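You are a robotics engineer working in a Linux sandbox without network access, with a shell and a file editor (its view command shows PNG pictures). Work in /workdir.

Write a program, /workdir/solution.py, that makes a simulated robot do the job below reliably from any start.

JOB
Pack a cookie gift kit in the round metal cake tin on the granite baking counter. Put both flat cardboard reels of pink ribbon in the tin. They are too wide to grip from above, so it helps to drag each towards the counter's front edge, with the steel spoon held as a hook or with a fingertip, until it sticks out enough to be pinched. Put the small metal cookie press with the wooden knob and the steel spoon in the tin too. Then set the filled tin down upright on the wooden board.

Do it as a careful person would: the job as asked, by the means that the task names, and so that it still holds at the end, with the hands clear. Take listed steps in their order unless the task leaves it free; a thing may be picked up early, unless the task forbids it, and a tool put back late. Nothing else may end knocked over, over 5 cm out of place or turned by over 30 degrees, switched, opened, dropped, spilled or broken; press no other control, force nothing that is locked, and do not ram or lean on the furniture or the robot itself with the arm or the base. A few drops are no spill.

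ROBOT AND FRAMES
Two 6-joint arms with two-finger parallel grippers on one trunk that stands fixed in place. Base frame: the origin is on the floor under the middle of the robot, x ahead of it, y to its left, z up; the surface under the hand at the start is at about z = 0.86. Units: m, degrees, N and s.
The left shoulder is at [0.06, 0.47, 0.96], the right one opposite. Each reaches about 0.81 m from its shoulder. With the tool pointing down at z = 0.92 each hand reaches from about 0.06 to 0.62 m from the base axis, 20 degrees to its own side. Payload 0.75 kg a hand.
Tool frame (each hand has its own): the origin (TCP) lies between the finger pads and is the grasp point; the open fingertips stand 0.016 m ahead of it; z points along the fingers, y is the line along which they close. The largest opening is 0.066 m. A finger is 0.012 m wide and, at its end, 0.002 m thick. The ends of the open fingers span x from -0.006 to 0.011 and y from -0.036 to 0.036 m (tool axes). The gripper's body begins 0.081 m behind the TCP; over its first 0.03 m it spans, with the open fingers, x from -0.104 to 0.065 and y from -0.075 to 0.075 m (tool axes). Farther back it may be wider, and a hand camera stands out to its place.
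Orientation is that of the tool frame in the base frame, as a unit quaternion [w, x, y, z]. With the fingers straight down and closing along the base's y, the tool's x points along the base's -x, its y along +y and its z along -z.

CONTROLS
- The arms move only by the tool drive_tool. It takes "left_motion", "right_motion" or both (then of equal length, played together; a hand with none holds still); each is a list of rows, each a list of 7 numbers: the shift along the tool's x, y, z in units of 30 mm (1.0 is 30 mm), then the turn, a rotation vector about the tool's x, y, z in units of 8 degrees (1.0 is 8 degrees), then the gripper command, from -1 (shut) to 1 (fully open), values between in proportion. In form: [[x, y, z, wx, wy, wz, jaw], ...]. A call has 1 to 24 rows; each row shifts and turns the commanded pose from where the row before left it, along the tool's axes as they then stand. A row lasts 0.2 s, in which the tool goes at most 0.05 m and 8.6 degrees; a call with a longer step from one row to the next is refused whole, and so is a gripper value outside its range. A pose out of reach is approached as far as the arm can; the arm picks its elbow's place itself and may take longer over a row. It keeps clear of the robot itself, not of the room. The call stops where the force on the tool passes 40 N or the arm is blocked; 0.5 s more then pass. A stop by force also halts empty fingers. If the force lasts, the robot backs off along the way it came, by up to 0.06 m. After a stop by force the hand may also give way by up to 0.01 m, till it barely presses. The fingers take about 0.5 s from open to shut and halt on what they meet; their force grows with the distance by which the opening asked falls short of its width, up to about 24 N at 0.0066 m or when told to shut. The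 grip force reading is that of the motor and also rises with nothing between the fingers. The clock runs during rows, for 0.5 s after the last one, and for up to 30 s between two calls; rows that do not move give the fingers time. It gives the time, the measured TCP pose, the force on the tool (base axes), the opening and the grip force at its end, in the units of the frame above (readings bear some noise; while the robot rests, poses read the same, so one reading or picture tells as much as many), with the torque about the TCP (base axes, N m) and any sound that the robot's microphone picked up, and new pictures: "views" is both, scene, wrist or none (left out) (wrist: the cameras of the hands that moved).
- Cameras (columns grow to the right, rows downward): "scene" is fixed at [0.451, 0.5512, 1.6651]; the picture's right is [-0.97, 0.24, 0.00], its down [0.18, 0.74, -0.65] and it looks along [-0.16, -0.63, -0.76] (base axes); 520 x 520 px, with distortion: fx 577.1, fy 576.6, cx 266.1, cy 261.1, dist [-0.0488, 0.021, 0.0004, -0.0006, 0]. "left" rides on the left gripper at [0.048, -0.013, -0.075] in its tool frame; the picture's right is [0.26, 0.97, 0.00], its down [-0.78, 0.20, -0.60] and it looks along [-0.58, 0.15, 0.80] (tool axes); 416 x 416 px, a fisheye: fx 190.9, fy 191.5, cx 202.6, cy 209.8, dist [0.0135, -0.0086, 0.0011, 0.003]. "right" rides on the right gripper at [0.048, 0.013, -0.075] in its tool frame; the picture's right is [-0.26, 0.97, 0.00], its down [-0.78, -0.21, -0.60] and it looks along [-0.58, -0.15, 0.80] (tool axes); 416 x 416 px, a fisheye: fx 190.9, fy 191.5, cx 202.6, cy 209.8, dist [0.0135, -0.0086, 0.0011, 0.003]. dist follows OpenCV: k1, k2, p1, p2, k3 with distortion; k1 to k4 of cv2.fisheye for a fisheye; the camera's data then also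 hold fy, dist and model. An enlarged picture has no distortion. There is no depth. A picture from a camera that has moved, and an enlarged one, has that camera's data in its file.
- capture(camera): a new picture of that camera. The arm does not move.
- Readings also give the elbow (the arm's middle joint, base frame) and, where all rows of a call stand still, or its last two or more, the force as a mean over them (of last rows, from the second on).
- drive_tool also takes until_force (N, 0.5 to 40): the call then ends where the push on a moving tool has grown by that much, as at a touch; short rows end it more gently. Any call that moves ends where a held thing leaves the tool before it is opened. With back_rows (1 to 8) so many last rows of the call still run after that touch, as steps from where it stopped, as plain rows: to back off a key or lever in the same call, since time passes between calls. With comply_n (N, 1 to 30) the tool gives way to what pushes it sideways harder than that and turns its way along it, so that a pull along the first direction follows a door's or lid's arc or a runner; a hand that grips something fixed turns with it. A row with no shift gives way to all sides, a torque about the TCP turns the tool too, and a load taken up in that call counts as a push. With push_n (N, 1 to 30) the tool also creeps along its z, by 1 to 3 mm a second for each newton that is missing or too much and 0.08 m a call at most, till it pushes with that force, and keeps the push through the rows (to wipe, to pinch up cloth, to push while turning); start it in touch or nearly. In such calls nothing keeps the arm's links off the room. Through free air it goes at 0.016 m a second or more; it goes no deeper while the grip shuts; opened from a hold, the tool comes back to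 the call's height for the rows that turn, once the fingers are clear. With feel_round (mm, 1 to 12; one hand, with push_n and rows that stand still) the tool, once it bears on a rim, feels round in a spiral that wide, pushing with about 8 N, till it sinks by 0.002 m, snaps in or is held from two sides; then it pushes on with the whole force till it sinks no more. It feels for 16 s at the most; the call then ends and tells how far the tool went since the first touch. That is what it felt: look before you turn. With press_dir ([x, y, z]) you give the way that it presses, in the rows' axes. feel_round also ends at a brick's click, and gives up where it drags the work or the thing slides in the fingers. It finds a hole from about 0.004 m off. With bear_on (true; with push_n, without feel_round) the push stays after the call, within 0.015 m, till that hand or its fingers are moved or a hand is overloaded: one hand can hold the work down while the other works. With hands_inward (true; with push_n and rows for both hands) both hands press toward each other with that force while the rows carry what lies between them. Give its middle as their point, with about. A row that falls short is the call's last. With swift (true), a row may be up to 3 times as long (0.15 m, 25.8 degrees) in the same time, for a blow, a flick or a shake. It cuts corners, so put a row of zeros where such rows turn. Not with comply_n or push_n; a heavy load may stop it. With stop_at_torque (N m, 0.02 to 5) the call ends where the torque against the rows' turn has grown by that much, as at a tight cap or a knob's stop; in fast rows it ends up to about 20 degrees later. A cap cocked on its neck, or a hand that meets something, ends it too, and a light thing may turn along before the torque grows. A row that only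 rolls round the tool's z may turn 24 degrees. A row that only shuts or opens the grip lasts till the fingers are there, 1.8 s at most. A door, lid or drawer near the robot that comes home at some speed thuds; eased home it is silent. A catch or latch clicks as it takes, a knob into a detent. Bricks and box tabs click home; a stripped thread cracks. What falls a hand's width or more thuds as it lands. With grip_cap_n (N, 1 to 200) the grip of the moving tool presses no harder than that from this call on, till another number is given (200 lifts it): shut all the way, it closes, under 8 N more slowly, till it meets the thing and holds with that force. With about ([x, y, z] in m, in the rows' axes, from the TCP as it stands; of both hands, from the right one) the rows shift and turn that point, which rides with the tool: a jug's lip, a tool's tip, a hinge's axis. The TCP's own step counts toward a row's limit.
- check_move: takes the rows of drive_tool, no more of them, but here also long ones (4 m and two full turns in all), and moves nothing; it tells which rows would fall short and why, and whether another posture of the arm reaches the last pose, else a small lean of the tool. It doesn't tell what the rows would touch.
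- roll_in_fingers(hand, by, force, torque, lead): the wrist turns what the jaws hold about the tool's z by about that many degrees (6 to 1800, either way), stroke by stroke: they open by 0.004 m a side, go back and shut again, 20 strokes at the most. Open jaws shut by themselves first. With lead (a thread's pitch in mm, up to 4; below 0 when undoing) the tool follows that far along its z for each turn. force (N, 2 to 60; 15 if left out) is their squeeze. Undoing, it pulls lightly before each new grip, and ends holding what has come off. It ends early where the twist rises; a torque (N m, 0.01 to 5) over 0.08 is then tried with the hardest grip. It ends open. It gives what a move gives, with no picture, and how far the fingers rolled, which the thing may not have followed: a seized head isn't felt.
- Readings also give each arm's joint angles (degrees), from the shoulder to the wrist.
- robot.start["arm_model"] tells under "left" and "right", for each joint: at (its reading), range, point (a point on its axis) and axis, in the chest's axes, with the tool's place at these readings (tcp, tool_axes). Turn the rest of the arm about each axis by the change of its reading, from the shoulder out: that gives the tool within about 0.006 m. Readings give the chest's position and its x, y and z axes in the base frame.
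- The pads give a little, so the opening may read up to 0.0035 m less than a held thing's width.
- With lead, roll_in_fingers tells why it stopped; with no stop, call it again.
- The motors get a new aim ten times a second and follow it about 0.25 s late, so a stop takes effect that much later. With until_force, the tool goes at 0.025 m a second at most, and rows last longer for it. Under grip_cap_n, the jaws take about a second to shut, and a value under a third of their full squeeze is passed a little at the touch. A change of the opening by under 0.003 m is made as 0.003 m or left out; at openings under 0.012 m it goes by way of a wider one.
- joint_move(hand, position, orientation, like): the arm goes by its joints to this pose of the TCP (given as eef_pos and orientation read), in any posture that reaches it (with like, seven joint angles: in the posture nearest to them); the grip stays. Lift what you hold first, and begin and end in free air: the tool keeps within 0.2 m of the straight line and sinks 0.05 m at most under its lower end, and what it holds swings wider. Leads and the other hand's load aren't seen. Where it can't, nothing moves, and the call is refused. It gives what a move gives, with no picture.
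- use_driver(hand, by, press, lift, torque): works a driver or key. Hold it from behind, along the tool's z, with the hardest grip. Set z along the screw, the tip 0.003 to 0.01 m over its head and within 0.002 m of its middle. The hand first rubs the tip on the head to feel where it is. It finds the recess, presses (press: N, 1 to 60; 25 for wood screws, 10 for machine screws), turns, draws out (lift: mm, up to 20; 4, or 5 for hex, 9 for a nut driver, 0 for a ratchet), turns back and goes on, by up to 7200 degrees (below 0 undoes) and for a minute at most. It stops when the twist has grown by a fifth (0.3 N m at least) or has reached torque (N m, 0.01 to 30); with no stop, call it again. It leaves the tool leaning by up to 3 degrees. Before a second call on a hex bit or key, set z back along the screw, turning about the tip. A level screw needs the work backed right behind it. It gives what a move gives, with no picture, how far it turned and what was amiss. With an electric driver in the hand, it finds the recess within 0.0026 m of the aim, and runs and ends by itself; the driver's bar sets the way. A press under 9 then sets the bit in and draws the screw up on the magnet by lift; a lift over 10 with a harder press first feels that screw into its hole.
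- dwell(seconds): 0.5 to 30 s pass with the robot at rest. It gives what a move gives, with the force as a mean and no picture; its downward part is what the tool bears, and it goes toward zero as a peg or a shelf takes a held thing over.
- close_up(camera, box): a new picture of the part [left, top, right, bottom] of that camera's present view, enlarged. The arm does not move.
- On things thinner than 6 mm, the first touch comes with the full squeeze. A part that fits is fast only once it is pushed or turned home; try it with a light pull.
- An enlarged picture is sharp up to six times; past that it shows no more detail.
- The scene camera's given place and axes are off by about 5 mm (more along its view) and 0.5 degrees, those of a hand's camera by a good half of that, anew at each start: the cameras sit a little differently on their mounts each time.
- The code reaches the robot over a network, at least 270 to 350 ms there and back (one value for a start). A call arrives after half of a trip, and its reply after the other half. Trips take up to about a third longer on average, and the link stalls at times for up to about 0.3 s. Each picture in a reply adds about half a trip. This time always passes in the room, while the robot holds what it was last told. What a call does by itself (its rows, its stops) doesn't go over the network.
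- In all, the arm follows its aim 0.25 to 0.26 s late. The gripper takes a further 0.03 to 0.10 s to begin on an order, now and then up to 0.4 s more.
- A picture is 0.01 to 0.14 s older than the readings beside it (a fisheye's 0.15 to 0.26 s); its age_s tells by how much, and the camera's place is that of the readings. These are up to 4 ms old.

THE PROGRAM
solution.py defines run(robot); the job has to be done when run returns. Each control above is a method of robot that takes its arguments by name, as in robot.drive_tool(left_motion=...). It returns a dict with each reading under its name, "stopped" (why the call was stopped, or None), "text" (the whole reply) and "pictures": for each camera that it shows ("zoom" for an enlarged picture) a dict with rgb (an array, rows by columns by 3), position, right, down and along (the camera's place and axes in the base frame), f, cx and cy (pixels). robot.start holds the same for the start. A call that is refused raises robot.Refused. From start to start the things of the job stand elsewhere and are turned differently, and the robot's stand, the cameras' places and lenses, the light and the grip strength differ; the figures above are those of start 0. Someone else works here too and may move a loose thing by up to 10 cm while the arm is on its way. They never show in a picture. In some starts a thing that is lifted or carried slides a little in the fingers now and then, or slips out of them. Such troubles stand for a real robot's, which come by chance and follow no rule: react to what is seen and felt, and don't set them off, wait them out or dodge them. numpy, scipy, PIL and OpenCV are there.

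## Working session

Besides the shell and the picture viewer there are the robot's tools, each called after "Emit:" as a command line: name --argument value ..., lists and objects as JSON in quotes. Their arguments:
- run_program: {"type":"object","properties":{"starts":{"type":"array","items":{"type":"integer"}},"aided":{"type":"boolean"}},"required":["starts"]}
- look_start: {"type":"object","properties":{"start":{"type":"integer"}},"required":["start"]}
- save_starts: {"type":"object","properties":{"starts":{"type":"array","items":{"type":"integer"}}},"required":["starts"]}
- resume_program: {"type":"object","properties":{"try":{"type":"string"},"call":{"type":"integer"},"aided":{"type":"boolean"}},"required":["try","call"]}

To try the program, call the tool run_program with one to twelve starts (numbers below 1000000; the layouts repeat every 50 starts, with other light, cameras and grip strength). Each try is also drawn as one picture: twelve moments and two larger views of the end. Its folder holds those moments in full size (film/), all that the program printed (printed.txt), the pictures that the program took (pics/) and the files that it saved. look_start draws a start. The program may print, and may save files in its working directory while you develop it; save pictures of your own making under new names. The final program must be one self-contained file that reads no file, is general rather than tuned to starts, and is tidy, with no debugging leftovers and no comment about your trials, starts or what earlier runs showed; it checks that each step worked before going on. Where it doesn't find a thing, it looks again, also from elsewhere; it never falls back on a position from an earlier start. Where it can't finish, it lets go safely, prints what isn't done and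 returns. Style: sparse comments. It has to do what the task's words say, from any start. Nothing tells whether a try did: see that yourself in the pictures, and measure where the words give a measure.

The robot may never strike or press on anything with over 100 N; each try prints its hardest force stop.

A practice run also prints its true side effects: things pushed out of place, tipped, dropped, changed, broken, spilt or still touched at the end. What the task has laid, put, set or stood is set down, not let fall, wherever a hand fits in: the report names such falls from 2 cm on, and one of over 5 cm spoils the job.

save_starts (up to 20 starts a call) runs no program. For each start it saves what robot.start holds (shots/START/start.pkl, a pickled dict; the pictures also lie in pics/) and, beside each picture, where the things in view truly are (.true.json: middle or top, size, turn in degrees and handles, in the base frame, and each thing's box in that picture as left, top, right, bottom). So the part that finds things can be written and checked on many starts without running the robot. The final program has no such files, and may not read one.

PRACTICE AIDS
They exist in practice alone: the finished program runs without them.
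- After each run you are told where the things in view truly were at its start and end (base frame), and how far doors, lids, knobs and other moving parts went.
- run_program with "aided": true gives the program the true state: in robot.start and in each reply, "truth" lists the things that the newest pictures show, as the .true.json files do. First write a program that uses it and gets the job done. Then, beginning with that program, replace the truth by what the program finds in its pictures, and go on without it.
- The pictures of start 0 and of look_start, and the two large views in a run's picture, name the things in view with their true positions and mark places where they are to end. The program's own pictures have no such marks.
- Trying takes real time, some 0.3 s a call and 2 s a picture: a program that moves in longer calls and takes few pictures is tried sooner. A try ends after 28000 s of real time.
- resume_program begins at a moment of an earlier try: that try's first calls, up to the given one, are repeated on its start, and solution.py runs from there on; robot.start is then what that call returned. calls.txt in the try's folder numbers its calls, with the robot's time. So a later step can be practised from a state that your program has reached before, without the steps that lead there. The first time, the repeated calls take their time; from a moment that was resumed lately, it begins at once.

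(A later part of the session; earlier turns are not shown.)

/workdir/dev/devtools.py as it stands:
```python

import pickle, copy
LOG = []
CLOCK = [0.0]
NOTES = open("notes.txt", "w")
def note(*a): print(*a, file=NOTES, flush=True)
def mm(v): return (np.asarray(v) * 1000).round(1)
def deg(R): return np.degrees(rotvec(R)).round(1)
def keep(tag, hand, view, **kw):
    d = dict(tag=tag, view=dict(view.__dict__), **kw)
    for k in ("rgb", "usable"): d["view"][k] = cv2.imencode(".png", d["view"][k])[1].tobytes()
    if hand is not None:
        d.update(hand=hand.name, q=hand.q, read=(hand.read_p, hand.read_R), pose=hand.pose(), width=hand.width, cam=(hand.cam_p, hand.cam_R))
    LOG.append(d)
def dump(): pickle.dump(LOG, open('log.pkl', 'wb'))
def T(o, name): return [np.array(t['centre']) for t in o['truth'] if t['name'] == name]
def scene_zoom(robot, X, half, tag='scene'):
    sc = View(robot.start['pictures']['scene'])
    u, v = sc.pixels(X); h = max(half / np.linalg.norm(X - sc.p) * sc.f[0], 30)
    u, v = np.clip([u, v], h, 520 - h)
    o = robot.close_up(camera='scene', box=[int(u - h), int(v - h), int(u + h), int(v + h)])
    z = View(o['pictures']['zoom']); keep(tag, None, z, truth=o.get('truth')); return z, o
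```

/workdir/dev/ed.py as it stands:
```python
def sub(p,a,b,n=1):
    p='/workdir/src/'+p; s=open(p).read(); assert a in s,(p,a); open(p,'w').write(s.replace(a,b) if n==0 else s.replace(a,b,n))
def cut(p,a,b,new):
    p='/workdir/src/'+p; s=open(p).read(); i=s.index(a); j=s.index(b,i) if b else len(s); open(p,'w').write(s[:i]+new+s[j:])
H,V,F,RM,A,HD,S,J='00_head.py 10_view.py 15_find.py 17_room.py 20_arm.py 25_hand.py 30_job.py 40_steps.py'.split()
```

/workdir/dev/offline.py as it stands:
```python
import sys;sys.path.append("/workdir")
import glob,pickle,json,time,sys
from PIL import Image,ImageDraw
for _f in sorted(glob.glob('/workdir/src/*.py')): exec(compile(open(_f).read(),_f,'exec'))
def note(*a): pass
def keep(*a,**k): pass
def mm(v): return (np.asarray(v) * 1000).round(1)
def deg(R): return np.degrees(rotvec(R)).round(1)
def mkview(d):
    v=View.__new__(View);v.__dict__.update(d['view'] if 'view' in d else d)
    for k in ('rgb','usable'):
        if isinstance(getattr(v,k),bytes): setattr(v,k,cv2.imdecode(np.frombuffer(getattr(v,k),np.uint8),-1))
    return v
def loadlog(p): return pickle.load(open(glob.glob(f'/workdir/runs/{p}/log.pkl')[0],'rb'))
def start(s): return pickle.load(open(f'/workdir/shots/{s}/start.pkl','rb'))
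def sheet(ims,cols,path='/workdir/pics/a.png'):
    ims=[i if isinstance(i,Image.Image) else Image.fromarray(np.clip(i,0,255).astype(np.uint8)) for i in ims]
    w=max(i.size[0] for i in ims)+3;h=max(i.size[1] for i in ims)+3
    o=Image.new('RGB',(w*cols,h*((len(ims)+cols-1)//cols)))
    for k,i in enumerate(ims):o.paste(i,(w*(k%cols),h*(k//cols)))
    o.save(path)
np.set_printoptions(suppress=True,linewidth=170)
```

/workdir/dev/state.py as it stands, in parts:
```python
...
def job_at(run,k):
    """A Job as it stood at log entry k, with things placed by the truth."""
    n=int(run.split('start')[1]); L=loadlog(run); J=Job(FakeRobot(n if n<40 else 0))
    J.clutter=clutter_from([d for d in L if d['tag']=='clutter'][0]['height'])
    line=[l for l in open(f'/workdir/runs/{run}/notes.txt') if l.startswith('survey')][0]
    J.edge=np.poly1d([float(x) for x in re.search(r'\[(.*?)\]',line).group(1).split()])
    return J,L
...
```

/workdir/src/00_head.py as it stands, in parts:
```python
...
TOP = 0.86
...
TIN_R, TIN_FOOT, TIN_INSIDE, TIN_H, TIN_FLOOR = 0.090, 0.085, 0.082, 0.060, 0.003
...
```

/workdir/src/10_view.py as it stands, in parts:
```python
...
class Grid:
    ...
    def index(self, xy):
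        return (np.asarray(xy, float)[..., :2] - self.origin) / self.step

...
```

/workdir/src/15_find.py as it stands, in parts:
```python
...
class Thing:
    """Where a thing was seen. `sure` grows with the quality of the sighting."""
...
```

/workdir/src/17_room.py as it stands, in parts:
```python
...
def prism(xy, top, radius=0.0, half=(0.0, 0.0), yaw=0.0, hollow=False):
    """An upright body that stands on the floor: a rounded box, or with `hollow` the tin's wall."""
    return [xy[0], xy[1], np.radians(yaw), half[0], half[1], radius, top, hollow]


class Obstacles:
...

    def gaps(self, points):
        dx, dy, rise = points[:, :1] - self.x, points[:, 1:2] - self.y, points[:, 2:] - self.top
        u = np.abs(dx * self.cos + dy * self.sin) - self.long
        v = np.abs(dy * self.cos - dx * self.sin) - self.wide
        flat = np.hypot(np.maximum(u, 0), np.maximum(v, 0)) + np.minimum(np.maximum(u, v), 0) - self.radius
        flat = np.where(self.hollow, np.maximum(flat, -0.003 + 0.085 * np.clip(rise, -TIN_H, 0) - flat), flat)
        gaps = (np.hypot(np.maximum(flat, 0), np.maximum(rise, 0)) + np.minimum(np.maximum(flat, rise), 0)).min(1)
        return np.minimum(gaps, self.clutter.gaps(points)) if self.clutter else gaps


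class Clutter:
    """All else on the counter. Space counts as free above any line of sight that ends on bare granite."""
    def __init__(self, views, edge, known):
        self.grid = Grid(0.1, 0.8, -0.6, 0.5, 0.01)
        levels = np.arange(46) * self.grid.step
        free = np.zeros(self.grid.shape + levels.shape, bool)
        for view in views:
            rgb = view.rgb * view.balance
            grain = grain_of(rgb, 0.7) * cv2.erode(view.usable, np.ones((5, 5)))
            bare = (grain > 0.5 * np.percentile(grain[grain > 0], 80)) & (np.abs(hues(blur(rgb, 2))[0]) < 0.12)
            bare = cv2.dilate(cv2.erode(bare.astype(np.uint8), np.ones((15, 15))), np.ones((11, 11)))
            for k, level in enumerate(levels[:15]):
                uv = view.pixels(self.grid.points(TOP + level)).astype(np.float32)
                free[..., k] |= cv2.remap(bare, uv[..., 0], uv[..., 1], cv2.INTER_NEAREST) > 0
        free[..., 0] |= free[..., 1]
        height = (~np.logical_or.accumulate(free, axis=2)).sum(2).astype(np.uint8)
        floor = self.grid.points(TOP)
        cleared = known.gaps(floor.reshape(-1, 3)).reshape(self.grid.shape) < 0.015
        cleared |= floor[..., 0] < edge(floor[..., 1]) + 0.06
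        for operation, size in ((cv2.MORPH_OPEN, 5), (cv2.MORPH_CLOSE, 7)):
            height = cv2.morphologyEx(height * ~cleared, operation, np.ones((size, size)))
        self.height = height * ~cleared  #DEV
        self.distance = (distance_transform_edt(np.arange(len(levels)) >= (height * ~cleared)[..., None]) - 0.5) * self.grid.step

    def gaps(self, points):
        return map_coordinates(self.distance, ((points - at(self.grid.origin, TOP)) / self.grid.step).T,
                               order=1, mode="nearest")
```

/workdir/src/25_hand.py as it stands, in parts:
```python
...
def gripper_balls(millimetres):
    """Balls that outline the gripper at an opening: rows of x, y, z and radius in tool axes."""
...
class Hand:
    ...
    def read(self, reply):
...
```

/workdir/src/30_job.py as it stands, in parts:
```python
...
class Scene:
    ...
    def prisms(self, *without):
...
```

View /workdir/pics/a.png

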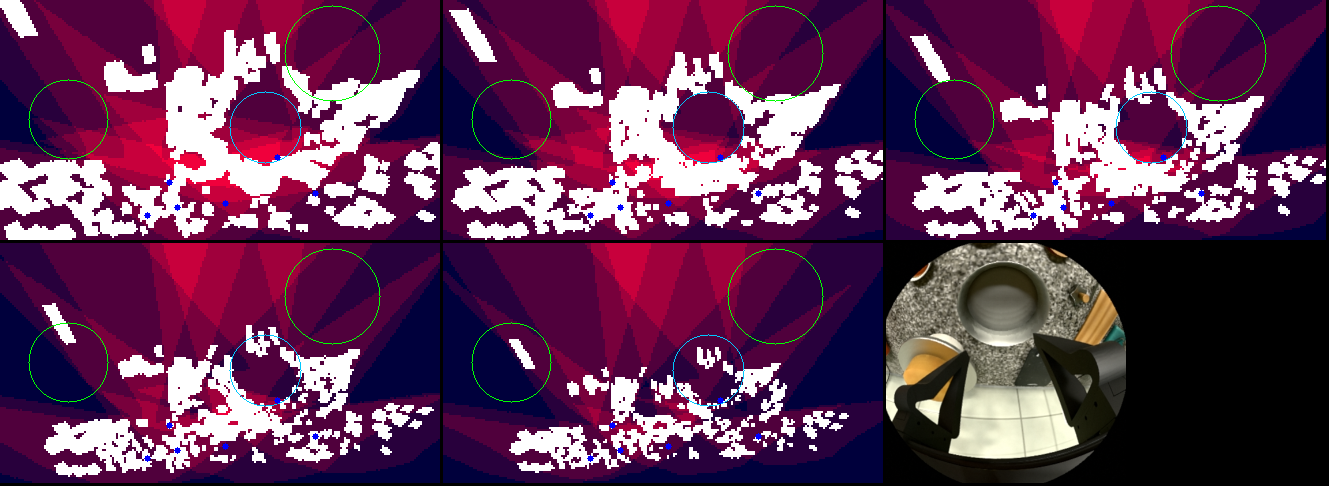

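```bash
cd /workdir && python3 - <<'EOF'
exec(open('dev/ed.py').read())
cut(RM,'        self.height = height * ~cleared  #DEV','    def gaps(self, points):\n        return map_coordinates(self.distance','''        self.height = height * ~cleared  #DEV
        solid = np.arange(len(levels)) < (height * ~cleared)[..., None]
        # Tall things may overhang their feet, unless a line of sight passes there.
        beside = distance_transform_edt(~solid[..., 10])
        passed = cv2.morphologyEx(free[..., 8:11].any(2).astype(np.uint8), cv2.MORPH_CLOSE, np.ones((5, 5))) > 0
        for k, overhang in zip(range(7, 15), (6, 6, 6, 5, 4, 3, 3, 3)):
            solid[..., k] |= (beside <= overhang) & ~passed & ~cleared
        self.solid = solid  #DEV
        self.distance = (distance_transform_edt(~solid) - 0.5) * self.grid.step

''')
EOF
cat > dev/bc.py <<'EOF'
exec(open('/workdir/dev/state.py').read())
ims=[]
for f in sorted(glob.glob('/workdir/runs/%s/log.pkl'%sys.argv[1])):
    run=f.split('/')[-2]; J,L=job_at(run,0); n=[k for k,d in enumerate(L) if d['tag']=='clutter'][0]
    line=[l for l in open(f'/workdir/runs/{run}/notes.txt') if l.startswith('survey')][0]
    for name,x,y,yaw in re.findall(r"\('(\w+)', array\(\[ *([-\d.]+) *, *([-\d.]+) *\]\), [^,]+, (-?\d+)\)",line):
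        t=Thing((float(x),float(y)),1,float(yaw))
        J.reels.append(t) if name=='reel' else setattr(J,name,t)
    views=[v for v in (mkview(d) for d in L[:n]) if v.located]
    old=J.clutter; new=Clutter(views,J.edge,Obstacles(J.prisms()+[prism(J.tin.xy,TOP,TIN_R)]))
    out=[]
    for k,d in enumerate(L):
        if d['tag']!='look': continue
        b=gripper_balls(int(1000*d['width'])); p,R=d['pose']; pts=p+b[:,:3]@R.T
        g0,g1=((c.gaps(pts)-b[:,3]).min() for c in (old,new))
        if g1<0.012 and g1<g0-0.002: out.append('%d%s(%.2f %.2f %.2f) %d>%d'%(k,d['hand'][0],*p,1000*g0,1000*g1))
    print(run,out)
    im=np.where(new.solid[...,8,None],np.where(new.height[...,None]>8,[0,0,0],[255,0,0]),255).astype(np.uint8); im=cv2.resize(im,None,fx=3,fy=3,interpolation=0)
    tt=[t for d in L[:n] for t in d['truth'] if 'turntable plate' in t['name']]
    for c,r in [(J.tin.xy,0.09),(J.board.xy+[-0.02,-0.01],0.09)]+[(t['centre'][:2],0.11) for t in tt[:1]]:
        i,j=new.grid.index(c)*3+1; cv2.circle(im,(int(j),int(i)),int(r*300),(0,200,0),1)
    ims.append(im[::-1,::-1])
sheet(ims[:12],4)
EOF
python3 dev/bc.py '01[67]*'
```

```text
016_start13 []
016_start14 []
016_start16 []
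016_start17 []
016_start18 []
016_start19 []
017_start20 []
017_start21 []
017_start22 []
017_start23 []
017_start24 []
017_start25 []
017_start26 []
017_start27 []
```

View /workdir/pics/a.png

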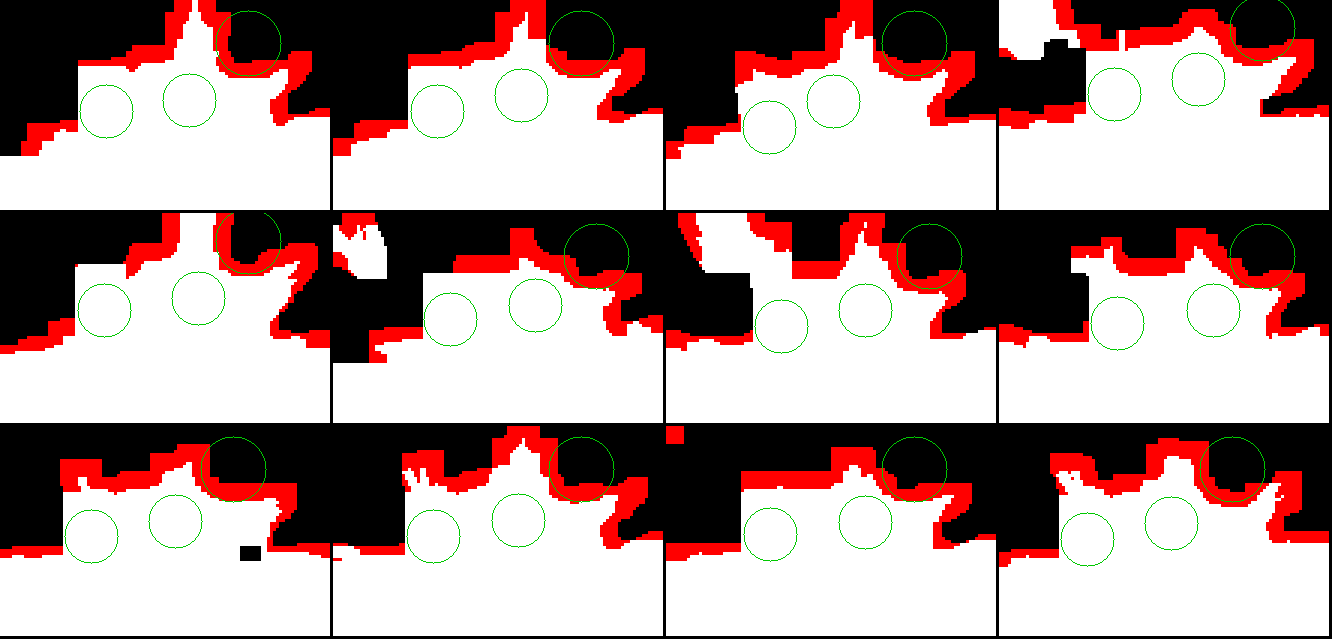

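```bash
cd /workdir && ./build.sh && wc -l src/*.py solution.py && cat build.sh && ls runs | tail -20
```

```text
   102 src/00_head.py
   204 src/10_view.py
   377 src/15_find.py
    60 src/17_room.py
    57 src/20_arm.py
   347 src/25_hand.py
   271 src/30_job.py
   637 src/40_steps.py
  2077 solution.py
  4132 total
#!/bin/sh
cd /workdir; cat src/00_head.py dev/devtools.py $(ls src/*.py | tail -n +2) $1 > solution.py; python3 -m py_compile solution.py
014_start13
014_start14
014_start15
014_start7
014_start8
015_start0
016_start13
016_start14
016_start16
016_start17
016_start18
016_start19
017_start20
017_start21
017_start22
017_start23
017_start24
017_start25
017_start26
017_start27
```

```bash
cd /workdir && cat src/00_head.py src/10_view.py
```

```text
"""Pack two ribbon reels, a cookie press and a spoon in a cake tin, and set the tin on the board."""
import collections
import contextlib
import functools
import itertools

import cv2
import numpy as np
from scipy.ndimage import distance_transform_edt, map_coordinates
from scipy.optimize import least_squares, minimize
from scipy.spatial.transform import Rotation

TOP = 0.86
UP = np.array([0.0, 0.0, 1.0])
DOWN = np.diag([-1.0, 1.0, -1.0])
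MAX_OPEN = 0.066
TIP = 0.016
FINGERTIP = np.array([0.003, 0.0, TIP])

REEL_R, REEL_H, RIBBON_R = 0.036, 0.022, 0.0315
TIN_R, TIN_FOOT, TIN_INSIDE, TIN_H, TIN_FLOOR = 0.090, 0.085, 0.082, 0.060, 0.003
RIM_OVER_TIP = 0.034
PRESS_R, PRESS_H, STAR_H, KNOB_R = 0.030, 0.040, 0.012, 0.011
SPOON_L, BOWL_L, BOWL_W = 0.19, 0.06, 0.04
BOARD_L, BOARD_W, BOARD_H = 0.23, 0.14, 0.012


class Trouble(Exception):
    """A step did not work out."""


class Moved(Trouble):
    """A thing is not where the step was planned for."""


def unit(v):
    v = np.asarray(v, float)
    return v / np.linalg.norm(v, axis=-1, keepdims=True)


def turn(axis, degrees):
    return cv2.Rodrigues(np.asarray(axis, float) * np.radians(degrees))[0]


def rotvec(R):
    return Rotation.from_matrix(R).as_rotvec()


def heading(degrees):
    a = np.radians(degrees)
    return np.stack([np.cos(a), np.sin(a), np.zeros_like(a)], -1)


def bearing(v):
    return float(np.degrees(np.arctan2(v[1], v[0])))


def wrap(degrees):
    return (degrees + 180) % 360 - 180


def at(xy, z):
    return np.array([xy[0], xy[1], z], float)


def distance(a, b):
    return float(np.linalg.norm(np.subtract(a, b)))


def degrees_between(R0, R1):
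    return float(np.degrees(np.linalg.norm(rotvec(R0.T @ R1))))


def apart(a, b):
    """The distance as seen from above."""
    return float(np.hypot(a[0] - b[0], a[1] - b[1]))


def angle_about(axis, a, b):
    a, b = a - axis * (a @ axis), b - axis * (b @ axis)
    return float(np.degrees(np.arctan2(axis @ np.cross(a, b), a @ b)))


def tool_frame(yaw, lean=0.0, roll=0.0):
    """Fingers down, then leaning toward the heading `yaw`, then rolled about themselves."""
    return turn(UP, yaw) @ turn([0, -1, 0], lean) @ DOWN @ turn(UP, roll)


def choose(options, room, enough, least):
    """The first option with enough room, else the roomiest one above `least`, else None."""
    best = None
    for option in options:
        r = room(option)
        if r >= enough:
            return option
        if r > least:
            best, least = option, r
    return best


def blur(image, sigma):
    return cv2.GaussianBlur(image, (0, 0), sigma)


# ---------------------------------------------------------------- pictures

class View:
    """A picture with its camera's pose."""

    def __init__(self, pic):
        self.rgb = np.ascontiguousarray(pic["rgb"])
        self.p = np.array(pic["position"], float)
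        self.R = Rotation.from_matrix(np.stack([pic["right"], pic["down"], pic["along"]], 1)).as_matrix()
        self.f = np.array([pic["f"], pic.get("fy", pic["f"])], float)
        self.c = np.array([pic["cx"], pic["cy"]], float)
        self.fisheye = pic.get("model") == "fisheye"
        self.k = np.array(pic.get("dist", np.zeros(5)), float)
        self.size = self.rgb.shape[0]
        self.balance = np.ones(3, np.float32)
        self.located = 0
        self.usable = np.zeros(self.rgb.shape[:2], np.uint8)
        if self.fisheye:
            cv2.circle(self.usable, tuple(int(v) for v in self.c), int(0.52 * self.size), 1, -1)
        else:
            self.usable[:] = 1
        self.usable[:2] = self.usable[-2:] = self.usable[:, :2] = self.usable[:, -2:] = 0

    def _stretch(self, r2):
        k = self.k
        if self.fisheye:
            return 1 + r2 * (k[0] + r2 * (k[1] + r2 * (k[2] + r2 * k[3])))
        return 1 + r2 * (k[0] + r2 * (k[1] + r2 * k[4]))

    def pixels_local(self, c):
        r = np.hypot(c[..., 0], c[..., 1]) + 1e-12
        a = np.arctan2(r, c[..., 2])
        a = np.minimum(a, 1.5) if self.fisheye else np.tan(np.minimum(a, 1.35))
        return c[..., :2] * (a * self._stretch(a * a) / r)[..., None] * self.f + self.c

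    def pixels(self, points):
        return self.pixels_local((np.asarray(points, float) - self.p) @ self.R)

    def rays_local(self, uv):
        d = (np.asarray(uv, float) - self.c) / self.f
        r = np.hypot(d[..., 0], d[..., 1]) + 1e-12
        a = r
        for _ in range(6):
            a = r / self._stretch(a * a)
        if not self.fisheye:
            a = np.arctan(a)
        return np.concatenate([d * (np.sin(a) / r)[..., None], np.cos(a)[..., None]], -1)

    def on_level(self, uv, z):
        rays = self.rays_local(uv) @ self.R.T
        return self.p + rays * ((z - self.p[2]) / np.minimum(rays[..., 2:], -1e-3))

    def colours(self, points):
        """The colours at a 2D array of points in space, their pixels, and which of them are in view."""
        uv = self.pixels(points).astype(np.float32)
        rgb = cv2.remap(self.rgb, uv[..., 0], uv[..., 1], cv2.INTER_CUBIC) * self.balance
        return rgb, uv, cv2.remap(self.usable, uv[..., 0], uv[..., 1], cv2.INTER_NEAREST) > 0

    def plan_view(self, grid, z):
        """The picture as seen from straight above at height z: colours, pixels, and pixels per millimetre."""
        rgb, uv, seen = self.colours(grid.points(z))
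        du, dv = np.gradient(uv, axis=0), np.gradient(uv, axis=1)
        area = np.abs(du[..., 0] * dv[..., 1] - du[..., 1] * dv[..., 0])
        finest = np.sqrt((du ** 2).sum(-1) + (dv ** 2).sum(-1) + 1e-12)
        return rgb, uv, area / finest * (1.41e-3 / grid.step) * seen

    def adapt(self):
        """Scale the colours so that the granite is a middle grey."""
        rgb, _, detail = self.plan_view(Grid(0.20, 0.70, -0.55, 0.35, 0.002), TOP)
        grain = grain_of(rgb, 0.7) * cv2.erode((detail > 0.2).astype(np.uint8), np.ones((9, 9)))
        if (grain > 0).sum() > 500:
            stone = rgb[grain > np.percentile(grain[grain > 0], 60)]
            tint = np.median((stone + 8) / (stone + 8).mean(1, keepdims=True), 0)
            self.balance = (self.balance * 120 / (tint * np.median(stone.mean(1)) + 1)).astype(np.float32)


class Grid:
    """A level lattice: rows run along x, columns along y."""

    def __init__(self, x0, x1, y0, y1, step=0.001):
        self.origin, self.step = np.array([x0, y0], float), step
        self.shape = (int(round((x1 - x0) / step)), int(round((y1 - y0) / step)))

    @classmethod
    def around(cls, xy, half, step=0.001):
        return cls(xy[0] - half, xy[0] + half, xy[1] - half, xy[1] + half, step)

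    def points(self, z):
        i, j = np.ogrid[:self.shape[0], :self.shape[1]]
        return np.stack(np.broadcast_arrays(self.origin[0] + i * self.step, self.origin[1] + j * self.step, z), -1)

    def place(self, ij):
        return self.origin + np.asarray(ij, float) * self.step

    def index(self, xy):
        return (np.asarray(xy, float)[..., :2] - self.origin) / self.step

    def read(self, image, xy):
        ij = self.index(xy)
        return map_coordinates(image, ij.reshape(-1, 2).T, order=1, mode="nearest").reshape(ij.shape[:-1])


def log_grey(rgb):
    return np.log(np.maximum(rgb.mean(-1), 0).astype(np.float32) + 12)


def grain_of(rgb, sigma):
    g = log_grey(rgb)
    return blur(np.minimum(np.abs(blur(g, sigma) - blur(g, 2.5 * sigma)), 0.12), 2 * sigma)


def roughness(view):
    """Contrast in all directions at once: 1 on granite, 0 on smooth things and along their edges."""
    gx, gy = np.gradient(blur(np.sqrt((view.rgb * view.balance).mean(-1) + 10), 0.6))
    a, b, c = (blur(m, 1.7) for m in (gx * gx, gx * gy, gy * gy))
    least = np.sqrt(np.maximum((a + c) / 2 - np.hypot((a - c) / 2, b), 0))
    return np.clip(2 * least / np.percentile(least[view.usable > 0], 70) - 0.6, 0, 1).astype(np.float32)


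def speckle(rgb):
    """The granite's pattern in a 1 mm plan view, levelled to unit contrast."""
    g = log_grey(rgb)
    d = np.clip(blur(g, 1.1) - blur(g, 4.5), -0.4, 0.4)
    return d / np.sqrt(blur(d * d, 7) + 0.025 ** 2)


class Counter:
    """A map of the granite's pattern. The arms' readings are some degrees off; this map tells where a camera is."""
    PATCH = 14

    def __init__(self):
        self.grid = Grid(0.14, 0.76, -0.56, 0.46)
        self.total = np.zeros(self.grid.shape, np.float32)
        self.weight = np.zeros(self.grid.shape, np.float32)
        self.pattern = self.total.copy()

    def add(self, view, trust=1.0):
        rgb, _, detail = view.plan_view(self.grid, TOP)
        pattern = speckle(rgb)
        weight = cv2.erode(np.clip(detail - 0.25, 0, 0.6).astype(np.float32), np.ones((7, 7))) * trust
        weight *= blur((np.abs(pattern) > 0.5).astype(np.float32), 4) ** 2
        self.total += pattern * weight
        self.weight += weight
        self.pattern = self.total / (self.weight + 1e-3)

    def _matches(self, view, search):
        h, whole = self.PATCH, self.grid
        span = int(np.clip(2600 * (view.p[2] - TOP), 130, 330))
        centre = whole.index(view.p).astype(int)
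        lo, hi = np.maximum(centre - span, 0), np.minimum(centre + span, whole.shape)
        if (hi - lo < 4 * h).any():
            return np.zeros((0, 3)), np.zeros((0, 2))
        a, b = whole.place(lo), whole.place(hi)
        rgb, uv, detail = view.plan_view(Grid(a[0], b[0], a[1], b[1]), TOP)
        pattern = speckle(rgb)
        good = cv2.erode((detail > 0.22).astype(np.uint8), np.ones((2 * h + 1, 2 * h + 1)), borderValue=0)
        good = (good > 0) & (cv2.blur((np.abs(pattern) > 0.5).astype(np.float32), (2 * h, 2 * h)) > 0.45)
        pitch = int(np.clip(np.sqrt(good.sum() / 220), 6, 30))
        padded = cv2.copyMakeBorder(self.pattern, *[search] * 4, cv2.BORDER_CONSTANT)
        places, pixels = [], []
        for i, j in np.argwhere(good[::pitch, ::pitch]) * pitch:
            mi, mj = i + lo[0], j + lo[1]
            fit = cv2.matchTemplate(padded[mi - h:mi + h + 2 * search + 1, mj - h:mj + h + 2 * search + 1],
                                    pattern[i - h:i + h + 1, j - h:j + h + 1], cv2.TM_CCOEFF_NORMED)
            u, v = np.unravel_index(fit.argmax(), fit.shape)
            if fit[u, v] < 0.5 or not (0 < u < 2 * search and 0 < v < 2 * search):
                continue
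            du = (fit[u + 1, v] - fit[u - 1, v]) / (4 * fit[u, v] - 2 * fit[u + 1, v] - 2 * fit[u - 1, v] + 1e-9)
            dv = (fit[u, v + 1] - fit[u, v - 1]) / (4 * fit[u, v] - 2 * fit[u, v + 1] - 2 * fit[u, v - 1] + 1e-9)
            places.append(at(whole.place([mi + u + du - search, mj + v + dv - search]), TOP))
            pixels.append(uv[i, j])
        return np.array(places).reshape(-1, 3), np.array(pixels).reshape(-1, 2)

    def locate(self, view, search):
        """Correct the view's pose by the map. Returns the number of patches that agree, 0 on failure."""
        p0, R0 = view.p, view.R
        v = np.zeros(6)
        for reach, scales in ((search, (8, 3, 1)), (8, (2, 0.8)), (3, (0.5,))):
            places, pixels = self._matches(view, reach)
            if len(places) < 8:
                break
            rays = view.rays_local(pixels) @ R0.T

            def misfit(v):
                d = rays @ cv2.Rodrigues(v[3:])[0].T
                p = p0 + v[:3]
                hit = p + d * ((TOP - p[2]) / np.minimum(d[:, 2:], -1e-3))
                return np.r_[1000 * (hit - places)[:, :2].ravel(), v[:3] / 0.03, v[3:] / 0.1]

            for scale in scales:
                v = least_squares(misfit, v, loss="cauchy", f_scale=scale, x_scale=[1e-3] * 3 + [5e-3] * 3).x
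            agree = np.hypot(*misfit(v)[:-6].reshape(-1, 2).T) < 1.2 * reach / 3
            slopes = np.array([(misfit(v + e) - misfit(v))[:-6][np.repeat(agree, 2)] for e in 1e-6 * np.eye(6)]) * 1e6
            known = slopes @ slopes.T
            # Where little granite shows, stay near the expected pose.
            v = np.linalg.solve(known + np.diag(np.repeat([0.0004 * search, 0.0012 * search], 3) ** -2), known @ v)
            view.p, view.R = p0 + v[:3], cv2.Rodrigues(v[3:])[0] @ R0
        else:
            if agree.sum() >= max(20, 0.4 * len(agree)) and np.linalg.eigvalsh(np.cov(places[agree, :2].T))[0] > 0.012 ** 2:
                return int(agree.sum())
        view.p, view.R = p0, R0
        return 0
```

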